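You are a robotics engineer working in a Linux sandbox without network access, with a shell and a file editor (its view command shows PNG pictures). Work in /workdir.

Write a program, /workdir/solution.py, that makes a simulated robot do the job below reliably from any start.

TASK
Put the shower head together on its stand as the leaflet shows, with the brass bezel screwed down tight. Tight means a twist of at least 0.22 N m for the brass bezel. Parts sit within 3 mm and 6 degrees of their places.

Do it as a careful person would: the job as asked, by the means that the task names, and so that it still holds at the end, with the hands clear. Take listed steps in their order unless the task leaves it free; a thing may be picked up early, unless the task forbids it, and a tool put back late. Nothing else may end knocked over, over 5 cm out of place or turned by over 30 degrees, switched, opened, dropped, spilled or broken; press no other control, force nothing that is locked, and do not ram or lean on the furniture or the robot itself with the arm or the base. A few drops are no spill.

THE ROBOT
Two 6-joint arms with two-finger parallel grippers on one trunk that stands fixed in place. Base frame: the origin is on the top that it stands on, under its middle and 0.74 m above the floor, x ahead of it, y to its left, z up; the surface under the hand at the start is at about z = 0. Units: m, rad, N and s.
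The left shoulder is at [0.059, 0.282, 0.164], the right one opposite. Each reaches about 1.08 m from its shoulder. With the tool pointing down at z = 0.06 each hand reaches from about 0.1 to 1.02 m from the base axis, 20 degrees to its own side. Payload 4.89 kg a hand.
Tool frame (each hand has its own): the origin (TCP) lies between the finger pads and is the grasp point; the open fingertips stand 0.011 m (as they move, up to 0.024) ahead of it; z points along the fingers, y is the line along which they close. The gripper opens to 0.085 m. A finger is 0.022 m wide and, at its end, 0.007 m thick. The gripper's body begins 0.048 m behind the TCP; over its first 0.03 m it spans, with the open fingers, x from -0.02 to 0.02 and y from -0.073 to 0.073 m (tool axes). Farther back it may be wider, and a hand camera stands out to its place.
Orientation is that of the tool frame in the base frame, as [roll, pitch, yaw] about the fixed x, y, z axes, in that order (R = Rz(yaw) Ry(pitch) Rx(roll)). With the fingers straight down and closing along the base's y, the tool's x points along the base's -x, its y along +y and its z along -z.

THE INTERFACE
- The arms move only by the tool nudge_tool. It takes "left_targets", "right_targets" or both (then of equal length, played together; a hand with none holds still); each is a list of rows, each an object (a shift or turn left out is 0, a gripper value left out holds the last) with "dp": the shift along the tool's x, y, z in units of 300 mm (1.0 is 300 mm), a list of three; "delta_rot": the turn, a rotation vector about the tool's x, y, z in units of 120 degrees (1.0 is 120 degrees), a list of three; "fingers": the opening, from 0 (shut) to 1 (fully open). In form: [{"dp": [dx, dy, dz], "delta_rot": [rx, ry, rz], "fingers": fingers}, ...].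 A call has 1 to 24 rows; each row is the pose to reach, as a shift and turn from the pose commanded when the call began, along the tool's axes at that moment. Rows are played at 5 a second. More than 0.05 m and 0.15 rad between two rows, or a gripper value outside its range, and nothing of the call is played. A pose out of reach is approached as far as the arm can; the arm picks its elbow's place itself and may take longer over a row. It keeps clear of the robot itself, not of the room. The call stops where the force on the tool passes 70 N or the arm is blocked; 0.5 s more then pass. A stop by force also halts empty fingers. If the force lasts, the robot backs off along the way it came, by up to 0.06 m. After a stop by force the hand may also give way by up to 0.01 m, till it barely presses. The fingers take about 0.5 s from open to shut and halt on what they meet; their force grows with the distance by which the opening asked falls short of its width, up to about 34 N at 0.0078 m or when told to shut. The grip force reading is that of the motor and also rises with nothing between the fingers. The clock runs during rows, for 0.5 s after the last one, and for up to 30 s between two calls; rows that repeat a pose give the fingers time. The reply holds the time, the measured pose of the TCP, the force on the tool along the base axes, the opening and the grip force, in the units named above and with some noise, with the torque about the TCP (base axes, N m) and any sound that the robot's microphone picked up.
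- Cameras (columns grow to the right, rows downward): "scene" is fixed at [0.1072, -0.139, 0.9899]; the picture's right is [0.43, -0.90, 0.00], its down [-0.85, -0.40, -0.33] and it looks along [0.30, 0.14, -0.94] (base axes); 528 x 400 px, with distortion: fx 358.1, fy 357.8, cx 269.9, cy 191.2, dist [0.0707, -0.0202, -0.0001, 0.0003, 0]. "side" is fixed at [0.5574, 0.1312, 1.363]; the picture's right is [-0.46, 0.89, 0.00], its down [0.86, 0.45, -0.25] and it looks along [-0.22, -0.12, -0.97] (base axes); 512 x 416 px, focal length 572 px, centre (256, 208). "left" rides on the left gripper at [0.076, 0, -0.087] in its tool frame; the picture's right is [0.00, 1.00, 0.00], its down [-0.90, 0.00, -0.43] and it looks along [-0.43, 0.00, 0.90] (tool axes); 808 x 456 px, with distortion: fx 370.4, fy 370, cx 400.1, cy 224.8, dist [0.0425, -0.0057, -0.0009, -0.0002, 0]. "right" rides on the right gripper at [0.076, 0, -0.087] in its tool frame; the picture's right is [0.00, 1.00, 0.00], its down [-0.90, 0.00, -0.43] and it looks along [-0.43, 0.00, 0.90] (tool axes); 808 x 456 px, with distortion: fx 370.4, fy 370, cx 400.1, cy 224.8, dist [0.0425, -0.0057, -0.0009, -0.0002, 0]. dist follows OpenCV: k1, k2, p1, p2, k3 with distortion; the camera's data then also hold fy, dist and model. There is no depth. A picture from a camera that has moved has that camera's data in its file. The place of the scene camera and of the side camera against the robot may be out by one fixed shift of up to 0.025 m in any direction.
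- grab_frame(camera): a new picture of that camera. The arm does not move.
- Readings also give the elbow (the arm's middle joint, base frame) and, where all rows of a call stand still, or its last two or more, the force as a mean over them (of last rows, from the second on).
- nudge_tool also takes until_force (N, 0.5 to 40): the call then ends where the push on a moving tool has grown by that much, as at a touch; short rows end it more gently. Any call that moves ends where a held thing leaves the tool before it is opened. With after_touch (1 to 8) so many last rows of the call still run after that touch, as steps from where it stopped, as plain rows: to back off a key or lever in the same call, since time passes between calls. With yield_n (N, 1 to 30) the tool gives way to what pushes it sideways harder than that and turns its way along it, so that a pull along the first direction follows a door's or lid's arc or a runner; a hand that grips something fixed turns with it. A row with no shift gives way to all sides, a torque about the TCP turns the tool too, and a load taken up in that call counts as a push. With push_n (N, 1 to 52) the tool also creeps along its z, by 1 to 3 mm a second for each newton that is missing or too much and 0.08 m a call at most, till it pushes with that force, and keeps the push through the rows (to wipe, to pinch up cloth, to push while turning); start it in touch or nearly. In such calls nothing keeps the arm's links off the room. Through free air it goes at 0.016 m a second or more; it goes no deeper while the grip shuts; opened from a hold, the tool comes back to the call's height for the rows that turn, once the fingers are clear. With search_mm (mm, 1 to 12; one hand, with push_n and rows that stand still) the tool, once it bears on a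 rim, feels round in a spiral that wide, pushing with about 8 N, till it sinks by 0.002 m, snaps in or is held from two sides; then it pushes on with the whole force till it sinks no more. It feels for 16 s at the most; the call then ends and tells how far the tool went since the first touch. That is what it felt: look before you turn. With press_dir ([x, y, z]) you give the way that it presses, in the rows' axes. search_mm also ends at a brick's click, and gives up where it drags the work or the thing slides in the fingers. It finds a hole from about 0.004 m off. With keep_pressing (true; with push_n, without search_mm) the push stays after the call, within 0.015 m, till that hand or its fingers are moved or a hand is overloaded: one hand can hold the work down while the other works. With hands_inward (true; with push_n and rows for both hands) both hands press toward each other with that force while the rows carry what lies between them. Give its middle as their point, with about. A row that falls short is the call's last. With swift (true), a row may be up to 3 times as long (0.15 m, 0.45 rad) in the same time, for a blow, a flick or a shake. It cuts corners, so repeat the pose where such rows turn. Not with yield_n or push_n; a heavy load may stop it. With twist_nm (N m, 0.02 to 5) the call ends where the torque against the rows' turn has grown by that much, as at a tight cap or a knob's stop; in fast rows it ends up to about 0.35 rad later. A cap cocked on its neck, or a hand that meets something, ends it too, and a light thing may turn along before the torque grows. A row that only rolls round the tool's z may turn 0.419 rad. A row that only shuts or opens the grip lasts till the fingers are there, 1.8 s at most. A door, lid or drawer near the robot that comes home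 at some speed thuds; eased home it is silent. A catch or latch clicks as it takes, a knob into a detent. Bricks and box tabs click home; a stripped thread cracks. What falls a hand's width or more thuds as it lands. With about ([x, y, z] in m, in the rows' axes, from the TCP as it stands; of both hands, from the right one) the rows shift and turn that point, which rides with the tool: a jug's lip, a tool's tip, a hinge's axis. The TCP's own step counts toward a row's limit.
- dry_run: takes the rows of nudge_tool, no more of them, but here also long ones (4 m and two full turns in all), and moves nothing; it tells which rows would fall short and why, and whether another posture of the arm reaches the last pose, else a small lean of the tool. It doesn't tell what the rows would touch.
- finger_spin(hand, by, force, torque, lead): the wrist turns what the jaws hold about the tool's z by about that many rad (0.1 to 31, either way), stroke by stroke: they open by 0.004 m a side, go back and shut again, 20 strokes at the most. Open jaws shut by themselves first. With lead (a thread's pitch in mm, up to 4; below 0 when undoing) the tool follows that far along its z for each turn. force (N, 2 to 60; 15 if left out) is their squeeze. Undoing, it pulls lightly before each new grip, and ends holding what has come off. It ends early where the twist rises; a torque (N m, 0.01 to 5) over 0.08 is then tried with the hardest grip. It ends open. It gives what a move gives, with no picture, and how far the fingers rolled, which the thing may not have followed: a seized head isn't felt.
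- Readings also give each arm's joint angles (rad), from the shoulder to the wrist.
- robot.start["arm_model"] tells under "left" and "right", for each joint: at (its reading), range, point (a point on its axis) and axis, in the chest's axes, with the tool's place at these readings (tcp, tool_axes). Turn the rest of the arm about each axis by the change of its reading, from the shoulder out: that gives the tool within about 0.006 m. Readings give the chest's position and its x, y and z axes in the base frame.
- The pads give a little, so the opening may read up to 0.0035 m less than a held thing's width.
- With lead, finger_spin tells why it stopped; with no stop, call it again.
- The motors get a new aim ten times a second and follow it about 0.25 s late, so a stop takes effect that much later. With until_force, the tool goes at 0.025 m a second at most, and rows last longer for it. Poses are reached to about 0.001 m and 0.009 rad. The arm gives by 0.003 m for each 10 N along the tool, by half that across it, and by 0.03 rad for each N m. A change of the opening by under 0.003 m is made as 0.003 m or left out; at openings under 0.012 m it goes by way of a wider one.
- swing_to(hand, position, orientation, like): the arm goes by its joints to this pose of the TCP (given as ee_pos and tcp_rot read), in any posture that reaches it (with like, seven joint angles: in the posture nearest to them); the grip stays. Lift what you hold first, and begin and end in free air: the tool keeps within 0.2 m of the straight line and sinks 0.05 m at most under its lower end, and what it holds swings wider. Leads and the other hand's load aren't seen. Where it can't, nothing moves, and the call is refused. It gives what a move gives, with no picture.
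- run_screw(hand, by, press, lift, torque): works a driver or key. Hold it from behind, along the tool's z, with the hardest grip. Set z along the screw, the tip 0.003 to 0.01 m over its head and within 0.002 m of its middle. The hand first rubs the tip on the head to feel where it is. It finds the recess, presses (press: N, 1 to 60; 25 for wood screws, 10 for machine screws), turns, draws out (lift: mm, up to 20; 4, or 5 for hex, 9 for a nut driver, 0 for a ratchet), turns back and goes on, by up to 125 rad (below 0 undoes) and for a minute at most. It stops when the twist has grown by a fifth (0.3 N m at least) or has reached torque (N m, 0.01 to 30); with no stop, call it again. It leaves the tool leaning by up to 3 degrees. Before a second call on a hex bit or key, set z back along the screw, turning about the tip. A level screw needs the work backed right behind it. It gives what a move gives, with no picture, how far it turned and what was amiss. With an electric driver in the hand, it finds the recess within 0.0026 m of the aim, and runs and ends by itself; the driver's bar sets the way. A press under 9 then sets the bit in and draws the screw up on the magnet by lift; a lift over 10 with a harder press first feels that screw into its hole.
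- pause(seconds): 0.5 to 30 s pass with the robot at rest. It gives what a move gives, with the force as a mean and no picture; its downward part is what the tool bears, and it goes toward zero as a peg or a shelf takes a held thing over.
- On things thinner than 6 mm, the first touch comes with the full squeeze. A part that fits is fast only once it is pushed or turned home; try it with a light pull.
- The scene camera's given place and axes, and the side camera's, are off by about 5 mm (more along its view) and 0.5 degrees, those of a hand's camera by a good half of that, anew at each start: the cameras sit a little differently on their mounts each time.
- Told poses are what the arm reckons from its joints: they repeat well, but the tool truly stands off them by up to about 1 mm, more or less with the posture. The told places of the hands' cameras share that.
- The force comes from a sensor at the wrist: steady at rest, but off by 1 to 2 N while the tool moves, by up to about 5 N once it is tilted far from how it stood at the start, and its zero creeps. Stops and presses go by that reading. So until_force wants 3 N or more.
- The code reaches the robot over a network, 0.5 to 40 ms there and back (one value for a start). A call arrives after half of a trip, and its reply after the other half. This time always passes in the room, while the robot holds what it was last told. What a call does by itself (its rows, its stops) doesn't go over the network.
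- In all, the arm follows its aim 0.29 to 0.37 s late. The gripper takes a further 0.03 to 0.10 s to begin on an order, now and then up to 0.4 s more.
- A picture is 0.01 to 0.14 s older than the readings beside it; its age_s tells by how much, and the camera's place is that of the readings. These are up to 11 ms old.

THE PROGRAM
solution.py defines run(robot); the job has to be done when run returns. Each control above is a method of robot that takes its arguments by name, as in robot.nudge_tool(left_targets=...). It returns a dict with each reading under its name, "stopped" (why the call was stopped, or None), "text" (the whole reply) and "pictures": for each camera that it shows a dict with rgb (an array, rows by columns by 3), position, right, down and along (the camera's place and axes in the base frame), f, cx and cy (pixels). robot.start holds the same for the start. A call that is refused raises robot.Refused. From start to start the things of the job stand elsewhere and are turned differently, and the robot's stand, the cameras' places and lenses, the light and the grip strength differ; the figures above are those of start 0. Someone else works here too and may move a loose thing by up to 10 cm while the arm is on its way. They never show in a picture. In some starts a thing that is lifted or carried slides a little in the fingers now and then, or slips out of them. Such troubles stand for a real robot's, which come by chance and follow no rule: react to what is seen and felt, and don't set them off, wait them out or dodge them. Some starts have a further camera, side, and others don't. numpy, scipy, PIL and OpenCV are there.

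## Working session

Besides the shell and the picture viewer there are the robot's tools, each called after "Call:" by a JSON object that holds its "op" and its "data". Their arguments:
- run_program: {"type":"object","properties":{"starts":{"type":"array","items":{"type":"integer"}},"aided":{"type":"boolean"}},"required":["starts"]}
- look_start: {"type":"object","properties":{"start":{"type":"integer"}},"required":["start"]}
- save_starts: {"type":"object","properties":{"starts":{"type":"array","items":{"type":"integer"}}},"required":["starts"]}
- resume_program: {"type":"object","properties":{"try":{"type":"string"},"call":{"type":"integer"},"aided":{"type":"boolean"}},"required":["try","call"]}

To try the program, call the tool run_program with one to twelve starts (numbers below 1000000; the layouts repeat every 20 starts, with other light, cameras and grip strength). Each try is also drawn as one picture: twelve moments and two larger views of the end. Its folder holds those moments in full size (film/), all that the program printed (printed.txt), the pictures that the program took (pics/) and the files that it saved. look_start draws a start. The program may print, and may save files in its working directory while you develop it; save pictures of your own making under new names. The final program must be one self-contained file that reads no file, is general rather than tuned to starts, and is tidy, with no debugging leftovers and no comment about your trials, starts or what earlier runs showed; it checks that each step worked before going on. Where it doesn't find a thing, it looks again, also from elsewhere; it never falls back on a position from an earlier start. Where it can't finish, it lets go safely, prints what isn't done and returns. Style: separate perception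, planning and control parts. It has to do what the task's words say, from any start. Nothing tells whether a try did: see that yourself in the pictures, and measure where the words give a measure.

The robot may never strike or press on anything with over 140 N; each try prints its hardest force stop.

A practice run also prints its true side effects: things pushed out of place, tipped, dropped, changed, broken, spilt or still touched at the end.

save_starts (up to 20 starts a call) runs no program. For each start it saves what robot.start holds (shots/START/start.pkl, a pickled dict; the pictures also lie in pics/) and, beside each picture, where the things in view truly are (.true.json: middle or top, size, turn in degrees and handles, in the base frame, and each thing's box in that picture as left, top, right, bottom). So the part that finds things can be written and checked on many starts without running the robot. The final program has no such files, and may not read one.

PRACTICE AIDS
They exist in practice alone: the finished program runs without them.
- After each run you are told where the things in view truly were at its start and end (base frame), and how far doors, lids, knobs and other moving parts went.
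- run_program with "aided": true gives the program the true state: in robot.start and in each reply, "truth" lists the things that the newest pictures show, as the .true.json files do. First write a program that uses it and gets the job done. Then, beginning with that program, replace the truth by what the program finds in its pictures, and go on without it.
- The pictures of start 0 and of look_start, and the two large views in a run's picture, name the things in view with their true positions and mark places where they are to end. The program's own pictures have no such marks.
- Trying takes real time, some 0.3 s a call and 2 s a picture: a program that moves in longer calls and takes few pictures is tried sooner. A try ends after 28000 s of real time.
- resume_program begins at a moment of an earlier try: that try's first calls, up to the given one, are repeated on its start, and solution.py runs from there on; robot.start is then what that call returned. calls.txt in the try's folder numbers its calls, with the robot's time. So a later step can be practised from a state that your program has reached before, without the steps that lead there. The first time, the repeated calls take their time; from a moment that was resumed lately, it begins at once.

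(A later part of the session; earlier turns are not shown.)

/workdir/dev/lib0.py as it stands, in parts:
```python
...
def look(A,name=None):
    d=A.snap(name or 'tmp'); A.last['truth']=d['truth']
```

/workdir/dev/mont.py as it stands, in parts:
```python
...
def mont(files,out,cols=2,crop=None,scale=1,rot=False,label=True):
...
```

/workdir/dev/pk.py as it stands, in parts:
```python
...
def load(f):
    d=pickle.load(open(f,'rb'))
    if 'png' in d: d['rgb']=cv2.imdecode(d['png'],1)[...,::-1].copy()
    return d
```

```bash
cd /workdir; cat dev/geo.py; cat dev/pk.py; cat dev/c2.py; cat dev/mont.py
```

```text
import numpy as np, cv2, pickle
from scipy.spatial.transform import Rotation as Rot
from scipy.optimize import least_squares
from scipy.ndimage import map_coordinates
np.set_printoptions(precision=4,suppress=True,linewidth=200)
class V:
    def __init__(s,f):
        d=pickle.load(open(f,'rb')); s.d=d; s.rgb=d['rgb']; s.R0=np.array([d['right'],d['down'],d['along']]).T; s.p0=np.array(d['position'])
        u,_,vt=np.linalg.svd(s.R0); s.R0=u@vt
        s.lab=cv2.GaussianBlur(cv2.cvtColor(s.rgb.astype(np.float32)/255,cv2.COLOR_RGB2Lab),(0,0),0.8)
        s.c=np.zeros(6)
    def proj(s,P,c=None):
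        c=s.c if c is None else c
        q=((P-s.p0)@s.R0-c[:3])@Rot.from_rotvec(c[3:]).as_matrix()
        x,y=q[...,0]/q[...,2],q[...,1]/q[...,2]; k1,k2,p1,p2,k3=s.d['dist']; r2=x*x+y*y; g=1+k1*r2+k2*r2*r2
        return np.stack([s.d['f']*(x*g+2*p1*x*y+p2*(r2+2*x*x))+s.d['cx'],s.d['fy']*(y*g+p1*(r2+2*y*y)+2*p2*x*y)+s.d['cy']],-1)
    def samp(s,uv): return np.stack([map_coordinates(s.lab[...,k],[uv[...,1],uv[...,0]],order=1,mode='nearest') for k in range(3)],-1)
def circ(c,r,z,a): return np.stack([c[0]+r*np.cos(a),c[1]+r*np.sin(a),z+0*a],-1)
def draw(v,Ps,box,sc=4,gain=1.0):
    im=cv2.resize(np.clip(v.rgb[box[1]:box[3],box[0]:box[2],::-1]*gain,0,255).astype(np.uint8),None,fx=sc,fy=sc,interpolation=cv2.INTER_CUBIC)
    for P in Ps:
        for u in (v.proj(P)-box[:2]+0.5)*sc-0.5: cv2.circle(im,tuple(np.round(u).astype(int)),1,(0,255,0),-1)
    return im
def normals(v,P,T,c=None):
    u=v.proj(P,c); t=v.proj(P+1e-4*T,c)-u; t/=np.linalg.norm(t,axis=1,keepdims=True); return u,np.stack([t[:,1],-t[:,0]],1)
def edges(v,u,n,w):
    ts=np.arange(-w-1,w+1.01,0.5); L=v.samp(u[:,None]+ts[None,:,None]*n[:,None]); g=np.linalg.norm(L[:,2:]-L[:,:-2],axis=2); ts=ts[1:-1]
    pk=(g[:,1:-1]>=g[:,:-2])&(g[:,1:-1]>g[:,2:]); sc=np.where(pk,np.sqrt(g[:,1:-1])*np.exp(-0.5*(ts[1:-1]/w)**2*2),0); k=sc.argmax(1)+1; i=np.arange(len(u))
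    a,b,c=g[i,k-1],g[i,k],g[i,k+1]; t=ts[k]+0.5*0.5*(a-c)/np.minimum(a-2*b+c,-1e-6)
    ok=(sc.max(1)>0)&(b>1.2)&(u[:,0]>5)&(u[:,0]<802)&(u[:,1]>5)&(u[:,1]<450)
    return u+t[:,None]*n,ok
def arc(v,c,r,z,a0,a1,n=60):
    az=np.arctan2(v.p0[1]-c[1],v.p0[0]-c[0]); a=az+np.radians(np.linspace(a0,a1,n)); return circ(c,r,z,a),np.stack([-np.sin(a),np.cos(a),0*a],1)
def ba(vs,model,x0,ws,prior=None,cam=None):
    x=np.array(x0,float)
    for w in ws:
        obs=[]
        for v in vs:
            P,T=model(v,x); u,n=normals(v,P,T,x[:6]); e,ok=edges(v,u,n,w); obs.append((e,n,ok))
        def res(x):
            r=[(((v.proj(model(v,x)[0],x[:6])-e)*n).sum(1))[ok] for v,(e,n,ok) in zip(vs,obs)]
            return np.concatenate(r+[(x-x0)/prior])
        s=least_squares(res,x,loss='cauchy',f_scale=max(0.4,w/5),x_scale=1e-3); x=s.x
    for v in vs: v.c=x[:6]
    print('med res',np.median(np.abs(s.fun)))
    return x
def rzmap(vs,c,rs,zs):
    a=np.linspace(0,2*np.pi,90,endpoint=False); E=np.zeros((len(zs),len(rs)))
    T=np.stack([-np.sin(a),np.cos(a),0*a],1)
    for v in vs:
        for i,z in enumerate(zs):
            P=np.concatenate([circ(c,r,z,a) for r in rs]); u,n=normals(v,P,np.tile(T,(len(rs),1)))
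            g=np.linalg.norm(v.samp(u+0.5*n)-v.samp(u-0.5*n),axis=1); E[i]+=np.sqrt(g).reshape(len(rs),-1).mean(1)
    return E/len(vs)
def peaks(E,rs,zs,k=10):
    from scipy.ndimage import maximum_filter
    m=(E==maximum_filter(E,5)); I=np.argwhere(m); I=I[np.argsort(-E[m])][:k]
    return [(round(rs[j]*1e3,2),round(zs[i]*1e3,2),round(float(E[i,j]),2)) for i,j in I]
import pickle,cv2,numpy as np,glob
def load(f):
    d=pickle.load(open(f,'rb'))
    if 'png' in d: d['rgb']=cv2.imdecode(d['png'],1)[...,::-1].copy()
    return d
def run(robot):
    rig=Rig(robot); arms={s:Arm(rig,s) for s in ('left','right')}; rng=np.random.default_rng(int(abs(robot.start['left_ee_pos'][0])*1e5))
    home={s:(np.array([0.285,sg*0.33,0.52]),attitude(0,(0,0.11))) for s,sg in (('left',1),('right',-1))}
    for s,A in arms.items(): A.move([A.pos[0],A.pos[1],0.42])
    T={}
    for s,A in arms.items(): A.move(*home[s])
    for s,A in arms.items():
        for t in A.snap('survey_'+s)['truth']: T[t['name']]=t
    for t in robot.start['truth']: T.setdefault(t['name'],t)
    sh=np.array(T['sealing ring']['centre'])+[0.02,0.205,0]; sh[2]=0
    names=['filter screen','swirl insert','nozzle plate','brass bezel','sealing ring']
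    def jit(): return np.array([*rng.normal(0,0.003,2),0])
    for s,A in arms.items():
        p=sh+jit(); A.move(p+0.3*UP,attitude()); A.snap(f'high_{s}')
        for y in (0,-80,80):
            A.move(p+0.16*UP,attitude(np.radians(y))); A.snap(f'stand_{s}_{y}')
        A.move(p+0.2*UP,attitude())
        for n in names:
            c=np.array(T[n]['centre']); c[2]=0
            if (c[1]>sh[1]+0.02)!=(s=='left'): continue
            if not A.move(c+0.2*UP,attitude()): A.move(sh+0.2*UP,attitude()); continue
            d=A.snap(f'{n[:3]}_far'); t=[t for t in d['truth'] if t['name']==n]
            if t: c[:2]=t[0]['centre'][:2]
            away=c-sh; near=np.linalg.norm(away)<0.16
            y=np.radians(rng.choice([0,-45,45]))
            if near and abs(np.arctan2(away[1],away[0]))<1.0: y=np.radians(90)*np.sign(away[1] or 1)*-1
            if c[0]<0.19: y=np.radians(90 if c[1]<sh[1] else -90)
            if not A.why_not([(c+0.2*UP,attitude(y)),(c+0.09*UP,attitude(y))])[0]:
                A.move(c+0.2*UP,attitude(y)); A.move(c+jit()+0.09*UP,attitude(y)); A.snap(f'{n[:3]}_near'); A.move(c+0.2*UP); 
            A.move(c+0.2*UP,attitude())
        A.move(*home[s])
import sys,cv2,numpy as np
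def mont(files,out,cols=2,crop=None,scale=1,rot=False,label=True):
    ims=[]
    for f in files:
        im=cv2.imread(f) if isinstance(f,str) else f
        if crop: im=im[crop[1]:crop[3],crop[0]:crop[2]]
        if rot: im=im[::-1,::-1]
        im=cv2.resize(im,None,fx=scale,fy=scale,interpolation=cv2.INTER_CUBIC if scale>=1 else cv2.INTER_AREA)
        if label and isinstance(f,str): cv2.putText(im,'/'.join(f.split('/')[-2:])[:-4],(4,14),0,0.45,(0,255,255),1)
        ims.append(im)
    h=max(i.shape[0] for i in ims); w=max(i.shape[1] for i in ims)
    ims=[cv2.copyMakeBorder(i,0,h-i.shape[0],0,w-i.shape[1],0) for i in ims]
    while len(ims)%cols: ims.append(np.zeros_like(ims[0]))
    cv2.imwrite(out,np.vstack([np.hstack(ims[i:i+cols]) for i in range(0,len(ims),cols)]))
if __name__=='__main__':
    import argparse
    a=argparse.ArgumentParser(); a.add_argument('files',nargs='+'); a.add_argument('-o',default='/tmp/m.png'); a.add_argument('-c',type=int,default=2); a.add_argument('-s',type=float,default=1); a.add_argument('--crop',type=int,nargs=4); a.add_argument('-r',action='store_true')
    a=a.parse_args(); mont(a.files,a.o,a.c,a.crop,a.s,a.r)
```

```bash
cd /workdir; cat dev/lib0.py; cat dev/e5.py; cat dev/e9.py; cat dev/e17.py
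```

```text
import numpy as np, cv2, pickle, json
from scipy.spatial.transform import Rotation as Rot
np.set_printoptions(precision=4,suppress=True,linewidth=200)
DOWN=np.diag([-1.,1.,-1.])
def Rz(a): return Rot.from_euler('z',a).as_matrix()
def Ry(a): return Rot.from_euler('y',a).as_matrix()
def Rx(a): return Rot.from_euler('x',a).as_matrix()
def down(yaw=0): return Rz(yaw)@DOWN
class Arm:
    def __init__(s,robot,side):
        s.r=robot; s.side=side; s.last=robot.start; s.n=0
    @property
    def p(s): return np.array(s.last[s.side+'_ee_pos'])
    @property
    def R(s): return Rot.from_euler('xyz',s.last[s.side+'_tcp_rot']).as_matrix()
    def get(s,k): return np.array(s.last[s.side+'_'+k])
    def rows(s,rows,**kw):
        s.last=s.r.nudge_tool(**{s.side+'_targets':rows},**kw); return s.last
    def move(s,p,R=None,step=0.04,astep=0.14,fingers=None,**kw):
        for _ in range(4):
            R0=s.R; Rt=R0 if R is None else R
            d=R0.T@(np.array(p)-s.p); w=Rot.from_matrix(R0.T@Rt).as_rotvec()
            n=max(1,int(np.ceil(max(np.linalg.norm(d)/step,np.linalg.norm(w)/astep))))
            rows=[]
            for i in range(1,min(n,24)+1):
                row={'dp':list(d*i/n/0.3),'delta_rot':list(w*i/n/np.radians(120))}
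                if fingers is not None: row['fingers']=fingers
                rows.append(row)
            s.rows(rows,**kw)
            if n<=24 or s.last['stopped']: break
        return s.last
    def grip(s,w): return s.rows([{'fingers':float(np.clip(w/0.085,0,1))}])
    def snap(s,name,cam=None):
        r=s.r.grab_frame(camera=cam or s.side)
        pic=r['pictures'][cam or s.side]
        d=dict(pic); d['tcp']=s.p; d['R']=s.R; d['truth']=r.get('truth'); d['opening']=s.get('opening')
        pickle.dump(d,open(name+'.pkl','wb'))
        cv2.imwrite(name+'.png',pic['rgb'][...,::-1])
        return d
    def show(s,tag=''):
        print(tag,'t',s.last['clock'],'p',s.p,'rpy',s.get('tcp_rot'),'F',s.get('wrist_force'),'T',s.get('wrist_torque'),'open',s.get('opening'),'gf',s.get('gripper_force'),'stop',s.last['stopped'])
def tip(w): return 0.011+np.sqrt(0.0575**2-(w/2-0.0055)**2)-0.044
def note(A):
    ls=[l for l in A.last['text'].split('\n') if not l.startswith(('left_','right_','chest','clock')) and 'joints allow' not in l]
    if ls: print('   NOTE',ls)
def settle(A,p,R,tol=0.0003):
    p=np.array(p)
    for i in range(10):
        e=A.p-p; w=Rot.from_matrix(A.R@R.T).as_rotvec()
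        if np.hypot(*e[:2])<tol and abs(e[2])<0.0006 and np.hypot(*w[:2])<0.008: break
        A.move(p,R)
def dz(A,d,step=0.002,**kw):
    n=min(24,int(np.ceil(abs(d)/step))); v=A.R.T@np.array([0,0,d])
    A.rows([{'dp':list(v*i/n/0.3)} for i in range(1,n+1)],**kw)
def tr(A,name):
    t=[t for t in A.last.get('truth',[]) if t['name']==name]
    print('   truth',[(x['centre'],x['yaw'],x['tilt'],x['foot_top_z']) for x in t])
def shift(A,v,step=0.002,**kw):
    v=np.array(v); n=min(24,int(np.ceil(np.linalg.norm(v)/step))); v=A.R.T@v
    A.rows([{'dp':list(v*i/n/0.3)} for i in range(1,n+1)],**kw)
up=np.array([0,0,1.])
def lean(th,out):
    n=np.cos(th)*out-np.sin(th)*up; t=-np.sin(th)*out-np.cos(th)*up; y=-n
    return n,t,np.array([np.cross(y,t),y,t]).T
def st(A,tag,names=('sealing ring','nozzle plate')):
    out=[(t['name'][:6],t['centre'],t['tilt'],t['foot_top_z']) for t in A.last.get('truth',[]) if t['name'] in names]
    print(tag,'p',A.p,'F',A.get('wrist_force'),'open',A.get('opening'),A.get('gripper_force'),out,(A.last['stopped'] or '')[30:60])
def look(A,name=None):
    d=A.snap(name or 'tmp'); A.last['truth']=d['truth']
def run(robot):
    T={t['name']:t for t in robot.start['truth']}
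    L=Arm(robot,'left'); A=Arm(robot,'right')
    sh=np.array(T['shower head shell']['centre'])
    L.move([0.45,0.45,0.40],down()); A.move([A.p[0],A.p[1],0.4]); A.move([0.4,-0.2,0.35],down())
    def truth(name):
        A.last['truth']=A.r.grab_frame(camera='right')['truth']; tr(A,name); return ([t for t in A.last['truth'] if t['name']==name]+[None])[0]
    for name,w,ztip,yaw in [('filter screen',0.012,0.017,0),('swirl insert',0.020,0.0195,0),('nozzle plate',0.041,0.016,0),('sealing ring',0.059,0.018,0),('brass bezel',0.060,0.014,0)]:
        c=T[name]['centre']; n=name.split()[0]; R=down(yaw)
        A.move([c[0],c[1],0.2],R); c=truth(name)['centre']; A.grip(w+0.012)
        A.move([c[0],c[1],0.07],R); c=truth(name)['centre']; A.move([c[0],c[1],0.07],R); settle(A,[c[0],c[1],ztip+tip(w)+0.01],R); dz(A,-0.01); A.show('at'); 
        A.grip(w-0.008); A.show('grip'); note(A); zg=A.p[2]
        dz(A,0.02); A.show('lift'); note(A); A.snap(n+'_held'); A.move([c[0],c[1],0.2],R); A.move([sh[0],sh[1],0.2],R); note(A)
        z0=zg-0.01+(0.132 if n in('sealing','brass') else 0.12)
        if n=='sealing': z0-=0.009
        if n=='swirl': z0+=0.003
        A.move([sh[0],sh[1],z0],R); settle(A,[sh[0],sh[1],z0],R); A.snap(n+'_over'); truth(name)
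        dz(A,-0.04,until_force=5); A.show('touch'); print('   foot z',A.p[2]-zg+0.01+(0.009 if n=='sealing' else 0)); note(A); truth(name); A.snap(n+'_in')
        if n=='brass': return
        A.rows([{}]*6,push_n=10); A.show('push');  print('   foot z',A.p[2]-zg+0.01+(0.009 if n=='sealing' else 0)); note(A); truth(name)
        dz(A,0.003)
        A.grip(w+0.005); note(A); dz(A,0.04,0.005); truth(name); A.snap(n+'_done'); A.move([sh[0],sh[1],0.2],R)
def run(robot):
    A=Arm(robot,'right'); R=down(0)
    c=np.array([0.315,-0.24,0]); sh=np.array([0.335,-0.035,0])
    A.move([c[0],c[1],0.08],R); look(A)
    out=np.array([0,-1.,0]); n,t,Rg=lean(np.radians(38),out)
    W=0.011
    B=c+out*0.0235+up*0.021
    E=B-0.001*out
    tcp=E+W/2*n-tip(W)*t
    A.grip(W); W=float(A.get('opening')); tcp=E+W/2*n-tip(W)*t
    def edge(): e=A.p+tip(W)*t-W/2*n-B; return np.array([e@out,e[2],e@n,e@t])*1e3
    A.move(tcp+0.02*up,Rg); settle(A,tcp+0.004*up,Rg); shift(A,-0.007*up,0.0005,until_force=3); st(A,'at'); print(edge()); look(A,'at')
    shift(A,0.0025*out+0.0003*up,0.001); st(A,'drawn'); print(edge())
    shift(A,0.003*t,0.0003,until_force=3); st(A,'deep'); print(edge()); look(A,'deep')
    shift(A,-(W-0.0043)/2*n,0.001); st(A,'back'); print(edge())
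    A.grip(0); st(A,'grip'); look(A,'grip')
    dz(A,0.006); st(A,'up'); dz(A,0.02,0.005); look(A,'up'); st(A,'up')
    r=[x for x in A.last['truth'] if x['name']=='sealing ring'][0]
    off=A.p-r['centre']
    A.move(A.p+0.11*up,Rg); st(A,'high')
    g=sh+up*0.135+off
    A.move(g+0.02*up,Rg); settle(A,g,Rg); look(A,'over'); st(A,'over')
    dz(A,-0.02,0.001,until_force=3); look(A,'touch'); st(A,'touch')
    dz(A,0.001); st(A,'back')
    A.grip(0.013); look(A,'open'); st(A,'open')
    dz(A,0.03); look(A,'up2'); st(A,'up')
    A.move(sh+0.18*up,R); look(A,'look'); st(A,'look')
import time
def run(robot):
    A=Arm(robot,'right'); R=down(0); N=('brass bezel','sealing ring','nozzle plate','shower head shell')
    A.rows([{}]); sh=np.array([0.335,-0.035,0]); look(A); t0=time.time(); print(list(A.last))
    def rep(tag):
        print(tag,'t',A.last['clock'],'real %.0f'%(time.time()-t0),'q7',A.get('joint angles')[6],A.p,A.get('tcp_rot'),'F',A.get('wrist_force'),'T',A.get('wrist_torque'),A.get('opening'),A.get('gripper_force'),[(t['yaw'],t['centre']) for t in A.last['truth'] if t['name'] in (N[0],N[1],N[3])],(A.last['stopped'] or '')[:70]); note(A)
    def roll(a,step=0.41,**kw):
        n=int(np.ceil(abs(a)/step)); q=A.get('joint angles')[6]
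        A.rows([{'delta_rot':[0,0,a*i/n/np.radians(120)]} for i in range(1,n+1)],**kw); return A.get('joint angles')[6]-q
    done=0; goal=6*np.pi-0.35
    A.grip(0.055); rep('grip')
    while done<goal-0.02:
        a=min(2.8-A.get('joint angles')[6],goal-done)
        done+=roll(a,push_n=4,twist_nm=0.3); rep('stroke %.2f'%done)
        if A.last['stopped']: break
        if A.get('joint angles')[6]>1.9:
            A.grip(0.069); roll(-2.6-A.get('joint angles')[6]); rep('back'); A.grip(0.055)
    roll(0.6,0.03,twist_nm=0.25); rep('slow')
    for k in range(5):
        roll(np.radians(1.2)); rep(k)
    A.grip(0.07); rep('open')
```

```bash
cd /workdir; ls runs/028_start110; python3 - <<'E'
import sys; sys.path.insert(0,'dev')
from pk import *; from mont import mont
fs=['runs/028_start110/survey_left','runs/028_start110/survey_right','runs/028_start113/survey_left','runs/028_start113/survey_right','runs/026_start18/survey_left','runs/026_start18/survey_right']
mont([load(f+'.pkl')['rgb'][...,::-1].copy() for f in fs],'/tmp/m.png',2)
d=load(fs[0]+'.pkl'); print({k:v for k,v in d.items() if k not in('rgb','png')})
E
```

```text
bra_far.pkl
bra_near.pkl
calls.txt
fil_far.pkl
fil_near.pkl
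film
film.png
high_left.pkl
high_right.pkl
noz_far.pkl
noz_near.pkl
pics
printed.txt
sea_far.pkl
sea_near.pkl
solution.py
stand_left_-80.pkl
stand_left_0.pkl
stand_left_80.pkl
stand_right_-80.pkl
stand_right_0.pkl
stand_right_80.pkl
survey_left.pkl
survey_right.pkl
swi_far.pkl
swi_near.pkl
{'position': array([0.2178, 0.3301, 0.6149]), 'right': array([ 9.0e-04,  1.0e+00, -1.3e-03]), 'down': array([ 9.451e-01, -4.000e-04,  3.269e-01]), 'along': array([ 0.3269, -0.0015, -0.9451]), 'f': 370.4, 'cx': 400.1, 'cy': 224.8, 'fy': 370.0, 'dist': array([ 0.0425, -0.0057, -0.0009, -0.0002,  0.    ]), 'model': 'radial', 'age_s': 0.032, 'tcp': array([0.2846, 0.3303, 0.52  ]), 'R': array([[-9.93955923e-01, -7.67491504e-04, -1.09777198e-01],
       [-5.89071615e-04,  9.99998452e-01, -1.65771305e-03],
       [ 1.09778301e-01, -1.58302708e-03, -9.93954837e-01]]), 'truth': [{'name': 'filter screen', 'centre': [0.259, 0.234, 0.019], 'size': [0.044, 0.044, 0.017], 'yaw': 100.0, 'tilt': 0, 'foot_top_z': [0.01, 0.027]}, {'name': 'swirl insert', 'centre': [0.392, -0.136, 0.018], 'size': [0.044, 0.044, 0.016], 'yaw': -96.0, 'tilt': 0, 'foot_top_z': [0.01, 0.026]}, {'name': 'nozzle plate', 'centre': [0.405, 0.208, 0.018], 'size': [0.051, 0.051, 0.015], 'yaw': -64.0, 'tilt': 0, 'foot_top_z': [0.01, 0.025]}, {'name': 'sealing ring', 'centre': [0.265, -0.14, 0.021], 'size': [0.059, 0.059, 0.004], 'yaw': -90.0, 'tilt': 0, 'foot_top_z': [0.019, 0.023]}, {'name': 'brass bezel', 'centre': [0.448, 0.021, 0.018], 'size': [0.06, 0.06, 0.015], 'yaw': -14.0, 'tilt': 0, 'foot_top_z': [0.01, 0.025]}], 'opening': array(0.0853), 'side': 'left'}
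```

View /tmp/m.png

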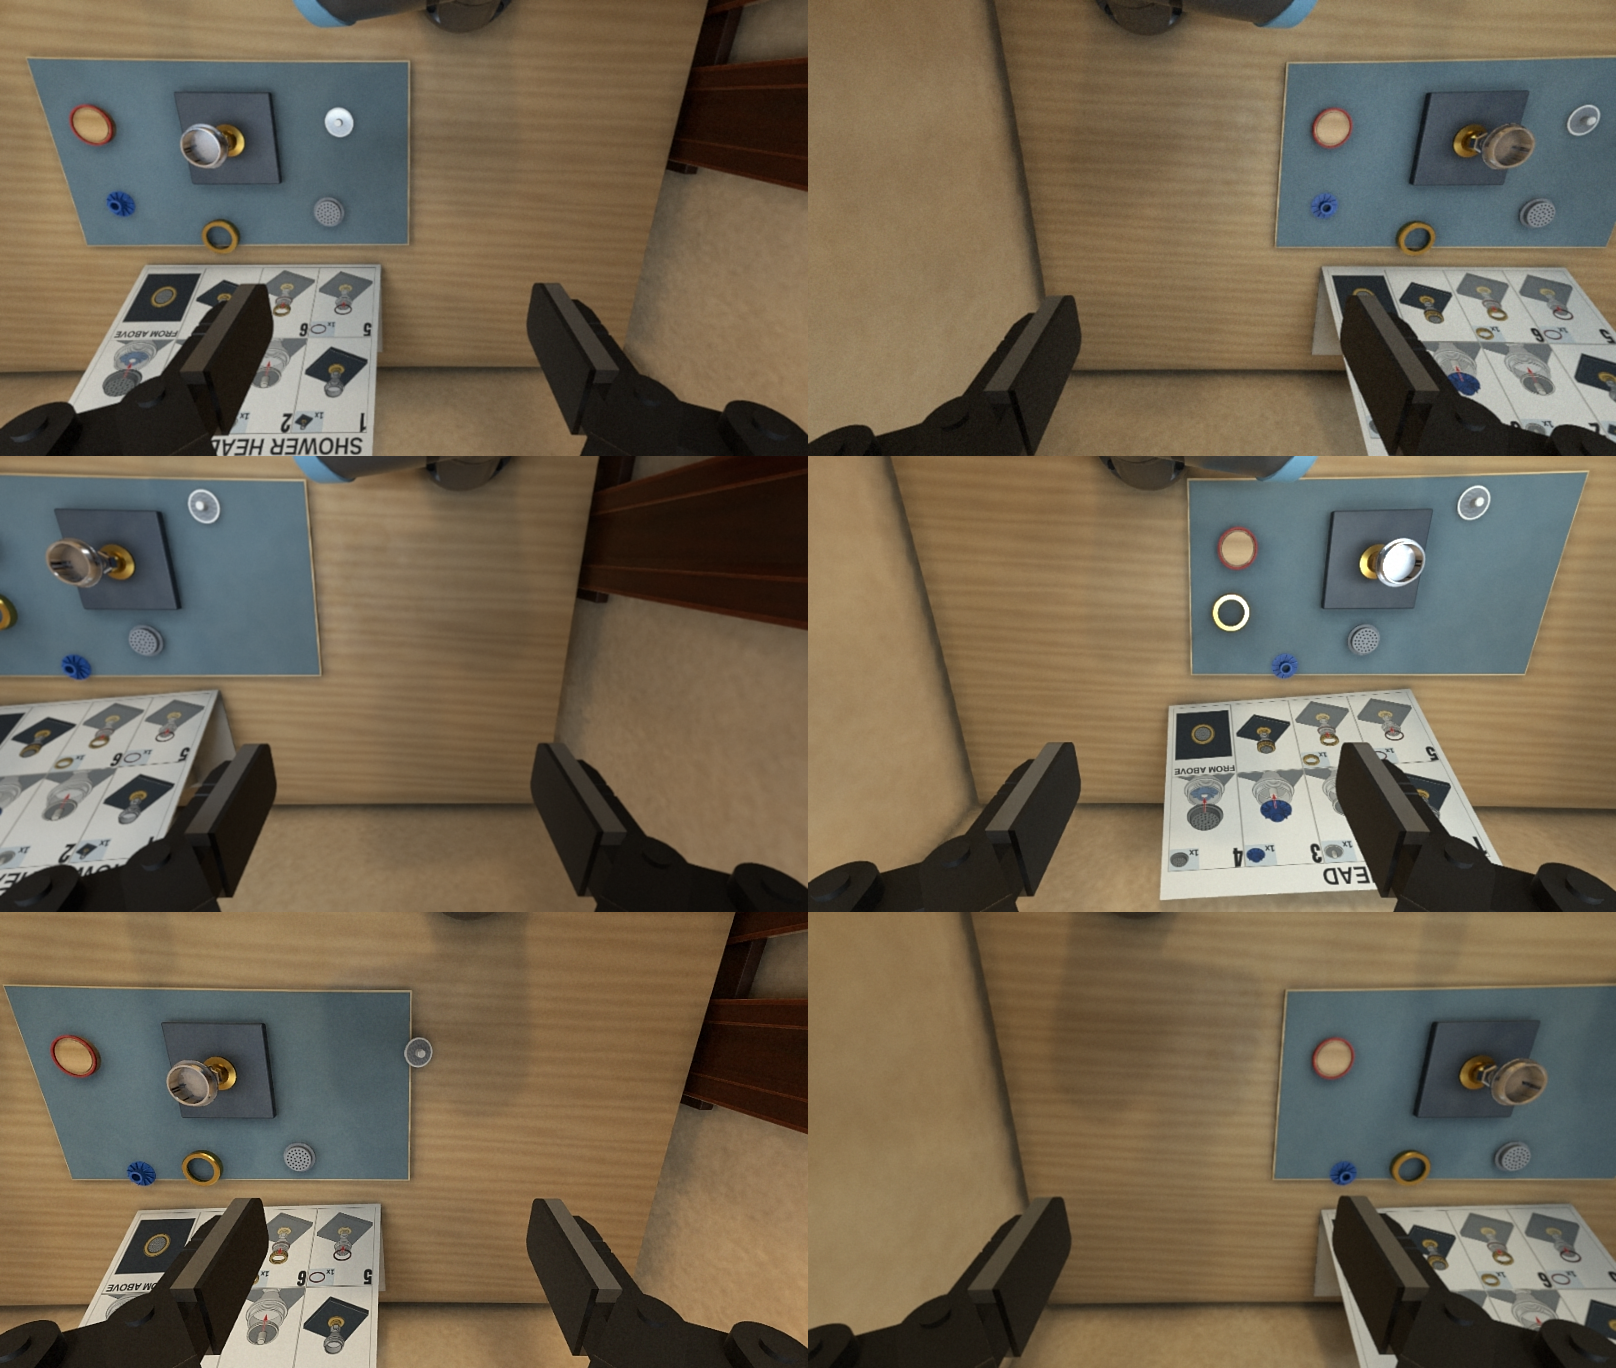

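```bash
cd /workdir; python3 - <<'E'
import sys; sys.path.insert(0,'dev')
from pk import *; from mont import mont
fs=['high_left','stand_left_0','stand_right_80','fil_far','fil_near','swi_near','noz_near','sea_near']
mont([load('runs/028_start113/'+f+'.pkl')['rgb'][...,::-1].copy() for f in fs],'/tmp/m.png',2)
E
```

```text
(no output)
```

View /tmp/m.png

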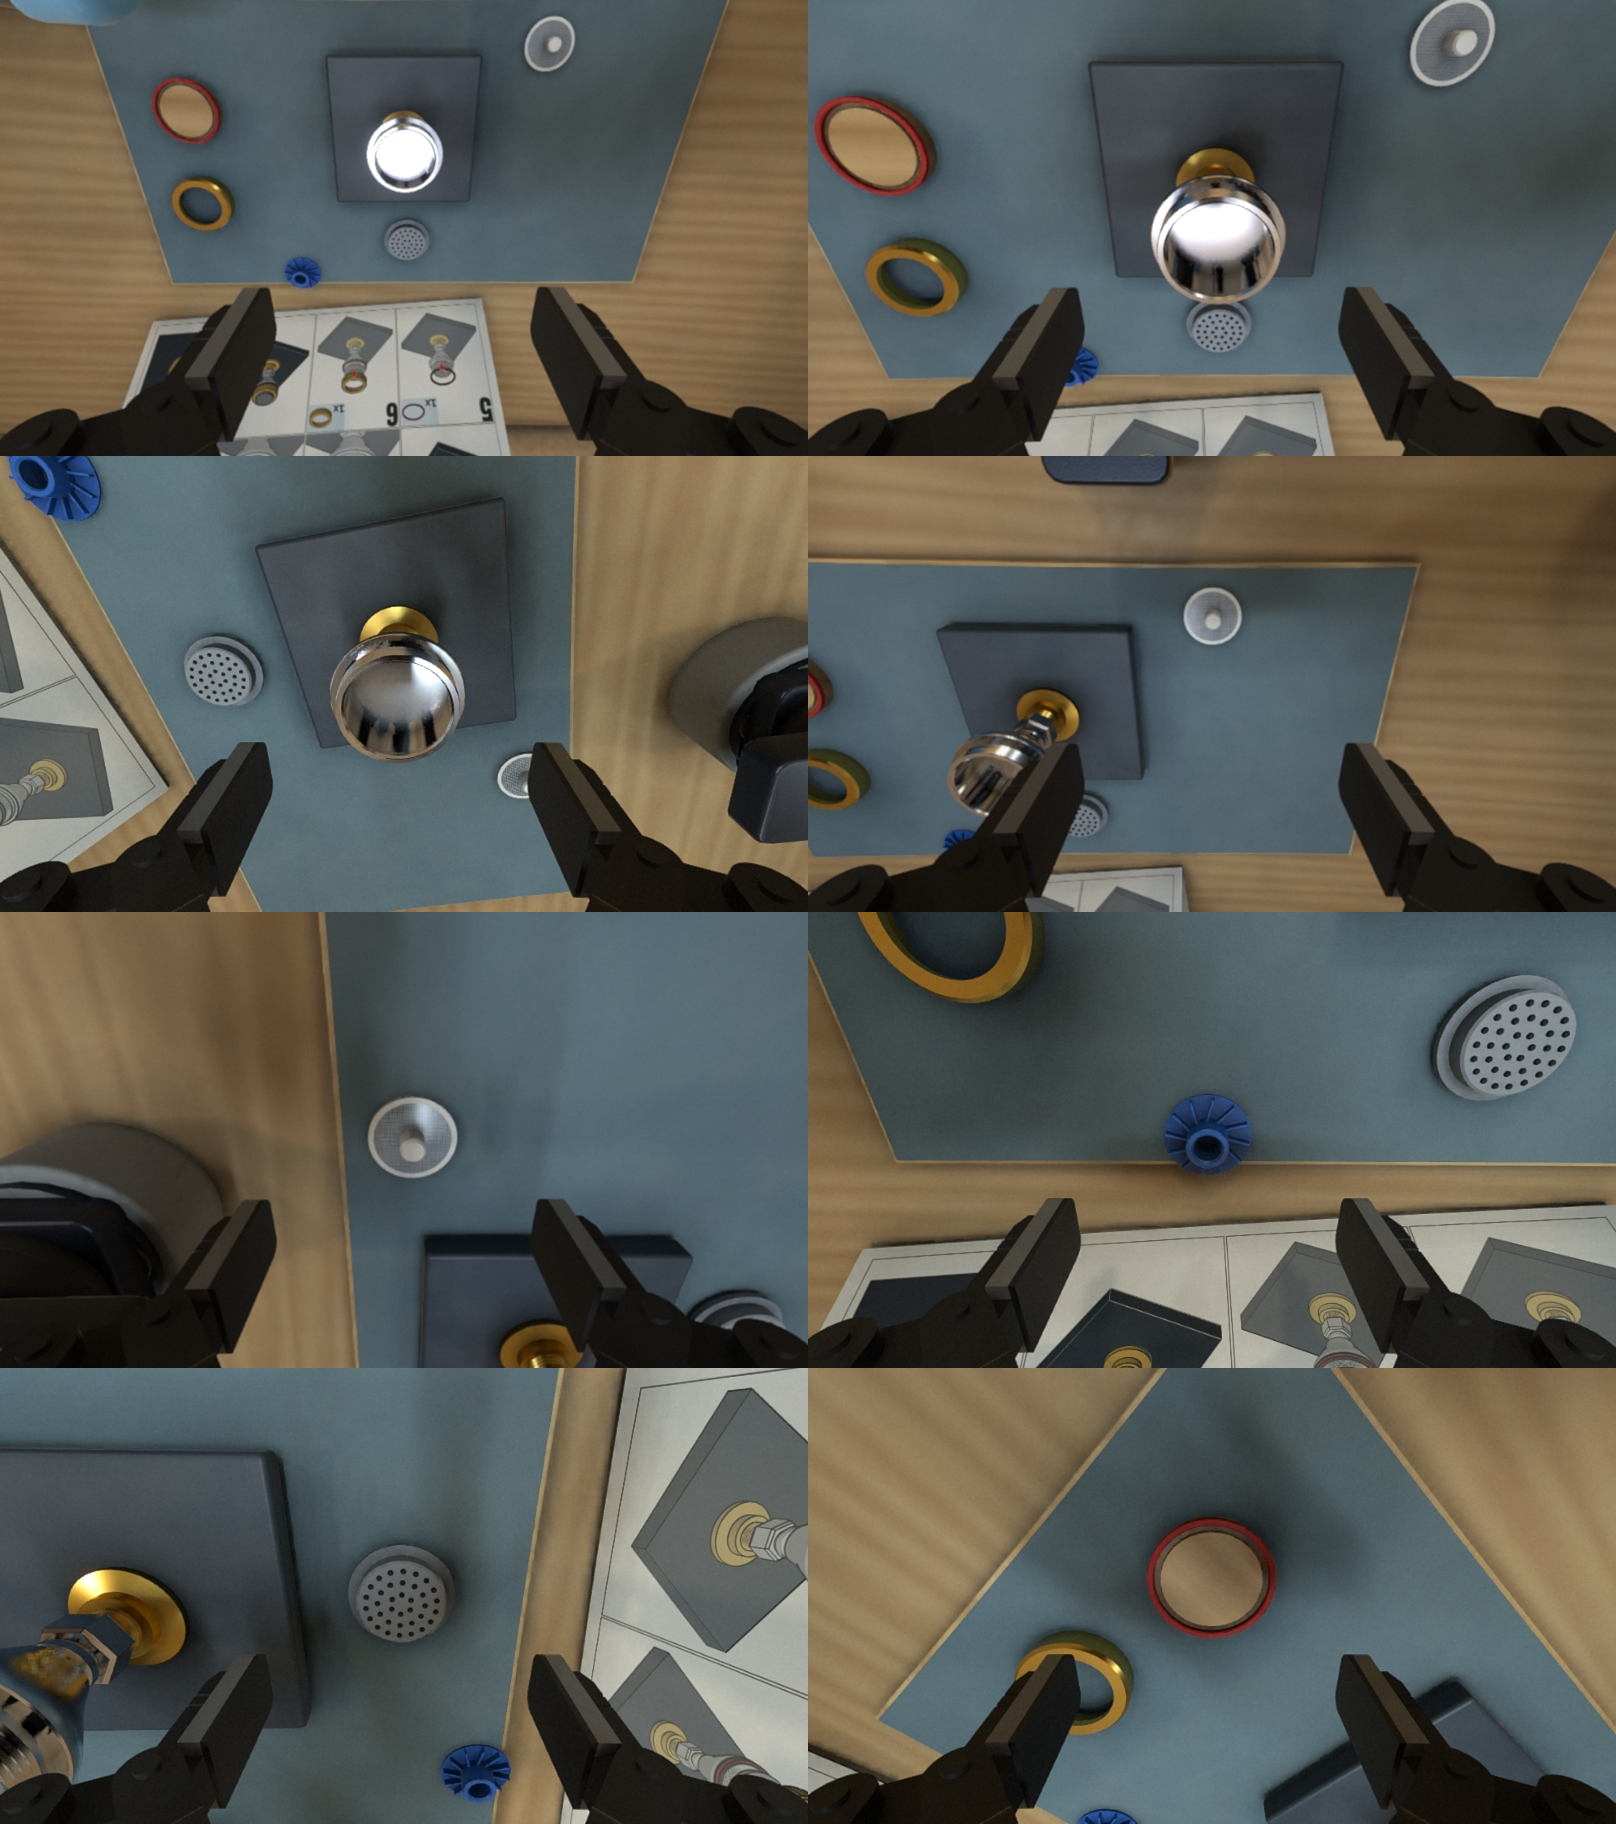

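```bash
cd /workdir; python3 - <<'E'
import sys; sys.path.insert(0,'dev')
from pk import *; from mont import mont
fs=[f'runs/007_start8/{n}_{k}.pkl' for n in('filter','swirl','nozzle','brass') for k in('held','over','in','done')][:15]+['runs/017_start8/look.pkl']+[f'runs/017_start8/{k}.pkl' for k in('at','up','over','open')]
mont([load(f)['rgb'][100:456,220:580,::-1].copy() for f in fs],'/tmp/m.png',4,scale=1.1)
E
ls runs/019_start8 runs/025_start8 runs/017_start8
```

```text
runs/017_start8:
at.pkl
at.png
calls.txt
deep.pkl
deep.png
film
film.png
grip.pkl
grip.png
look.pkl
look.png
open.pkl
open.png
over.pkl
over.png
pics
printed.txt
solution.py
tmp.pkl
tmp.png
touch.pkl
touch.png
up.pkl
up.png
up2.pkl
up2.png

runs/019_start8:
calls.txt
film
film.png
in.pkl
in.png
pics
printed.txt
solution.py
spin0.pkl
spin0.png
spin1.pkl
spin1.png
spin2.pkl
spin2.png
tmp.pkl
tmp.png

runs/025_start8:
calls.txt
film
film.png
pics
printed.txt
solution.py
tmp.pkl
tmp.png
```

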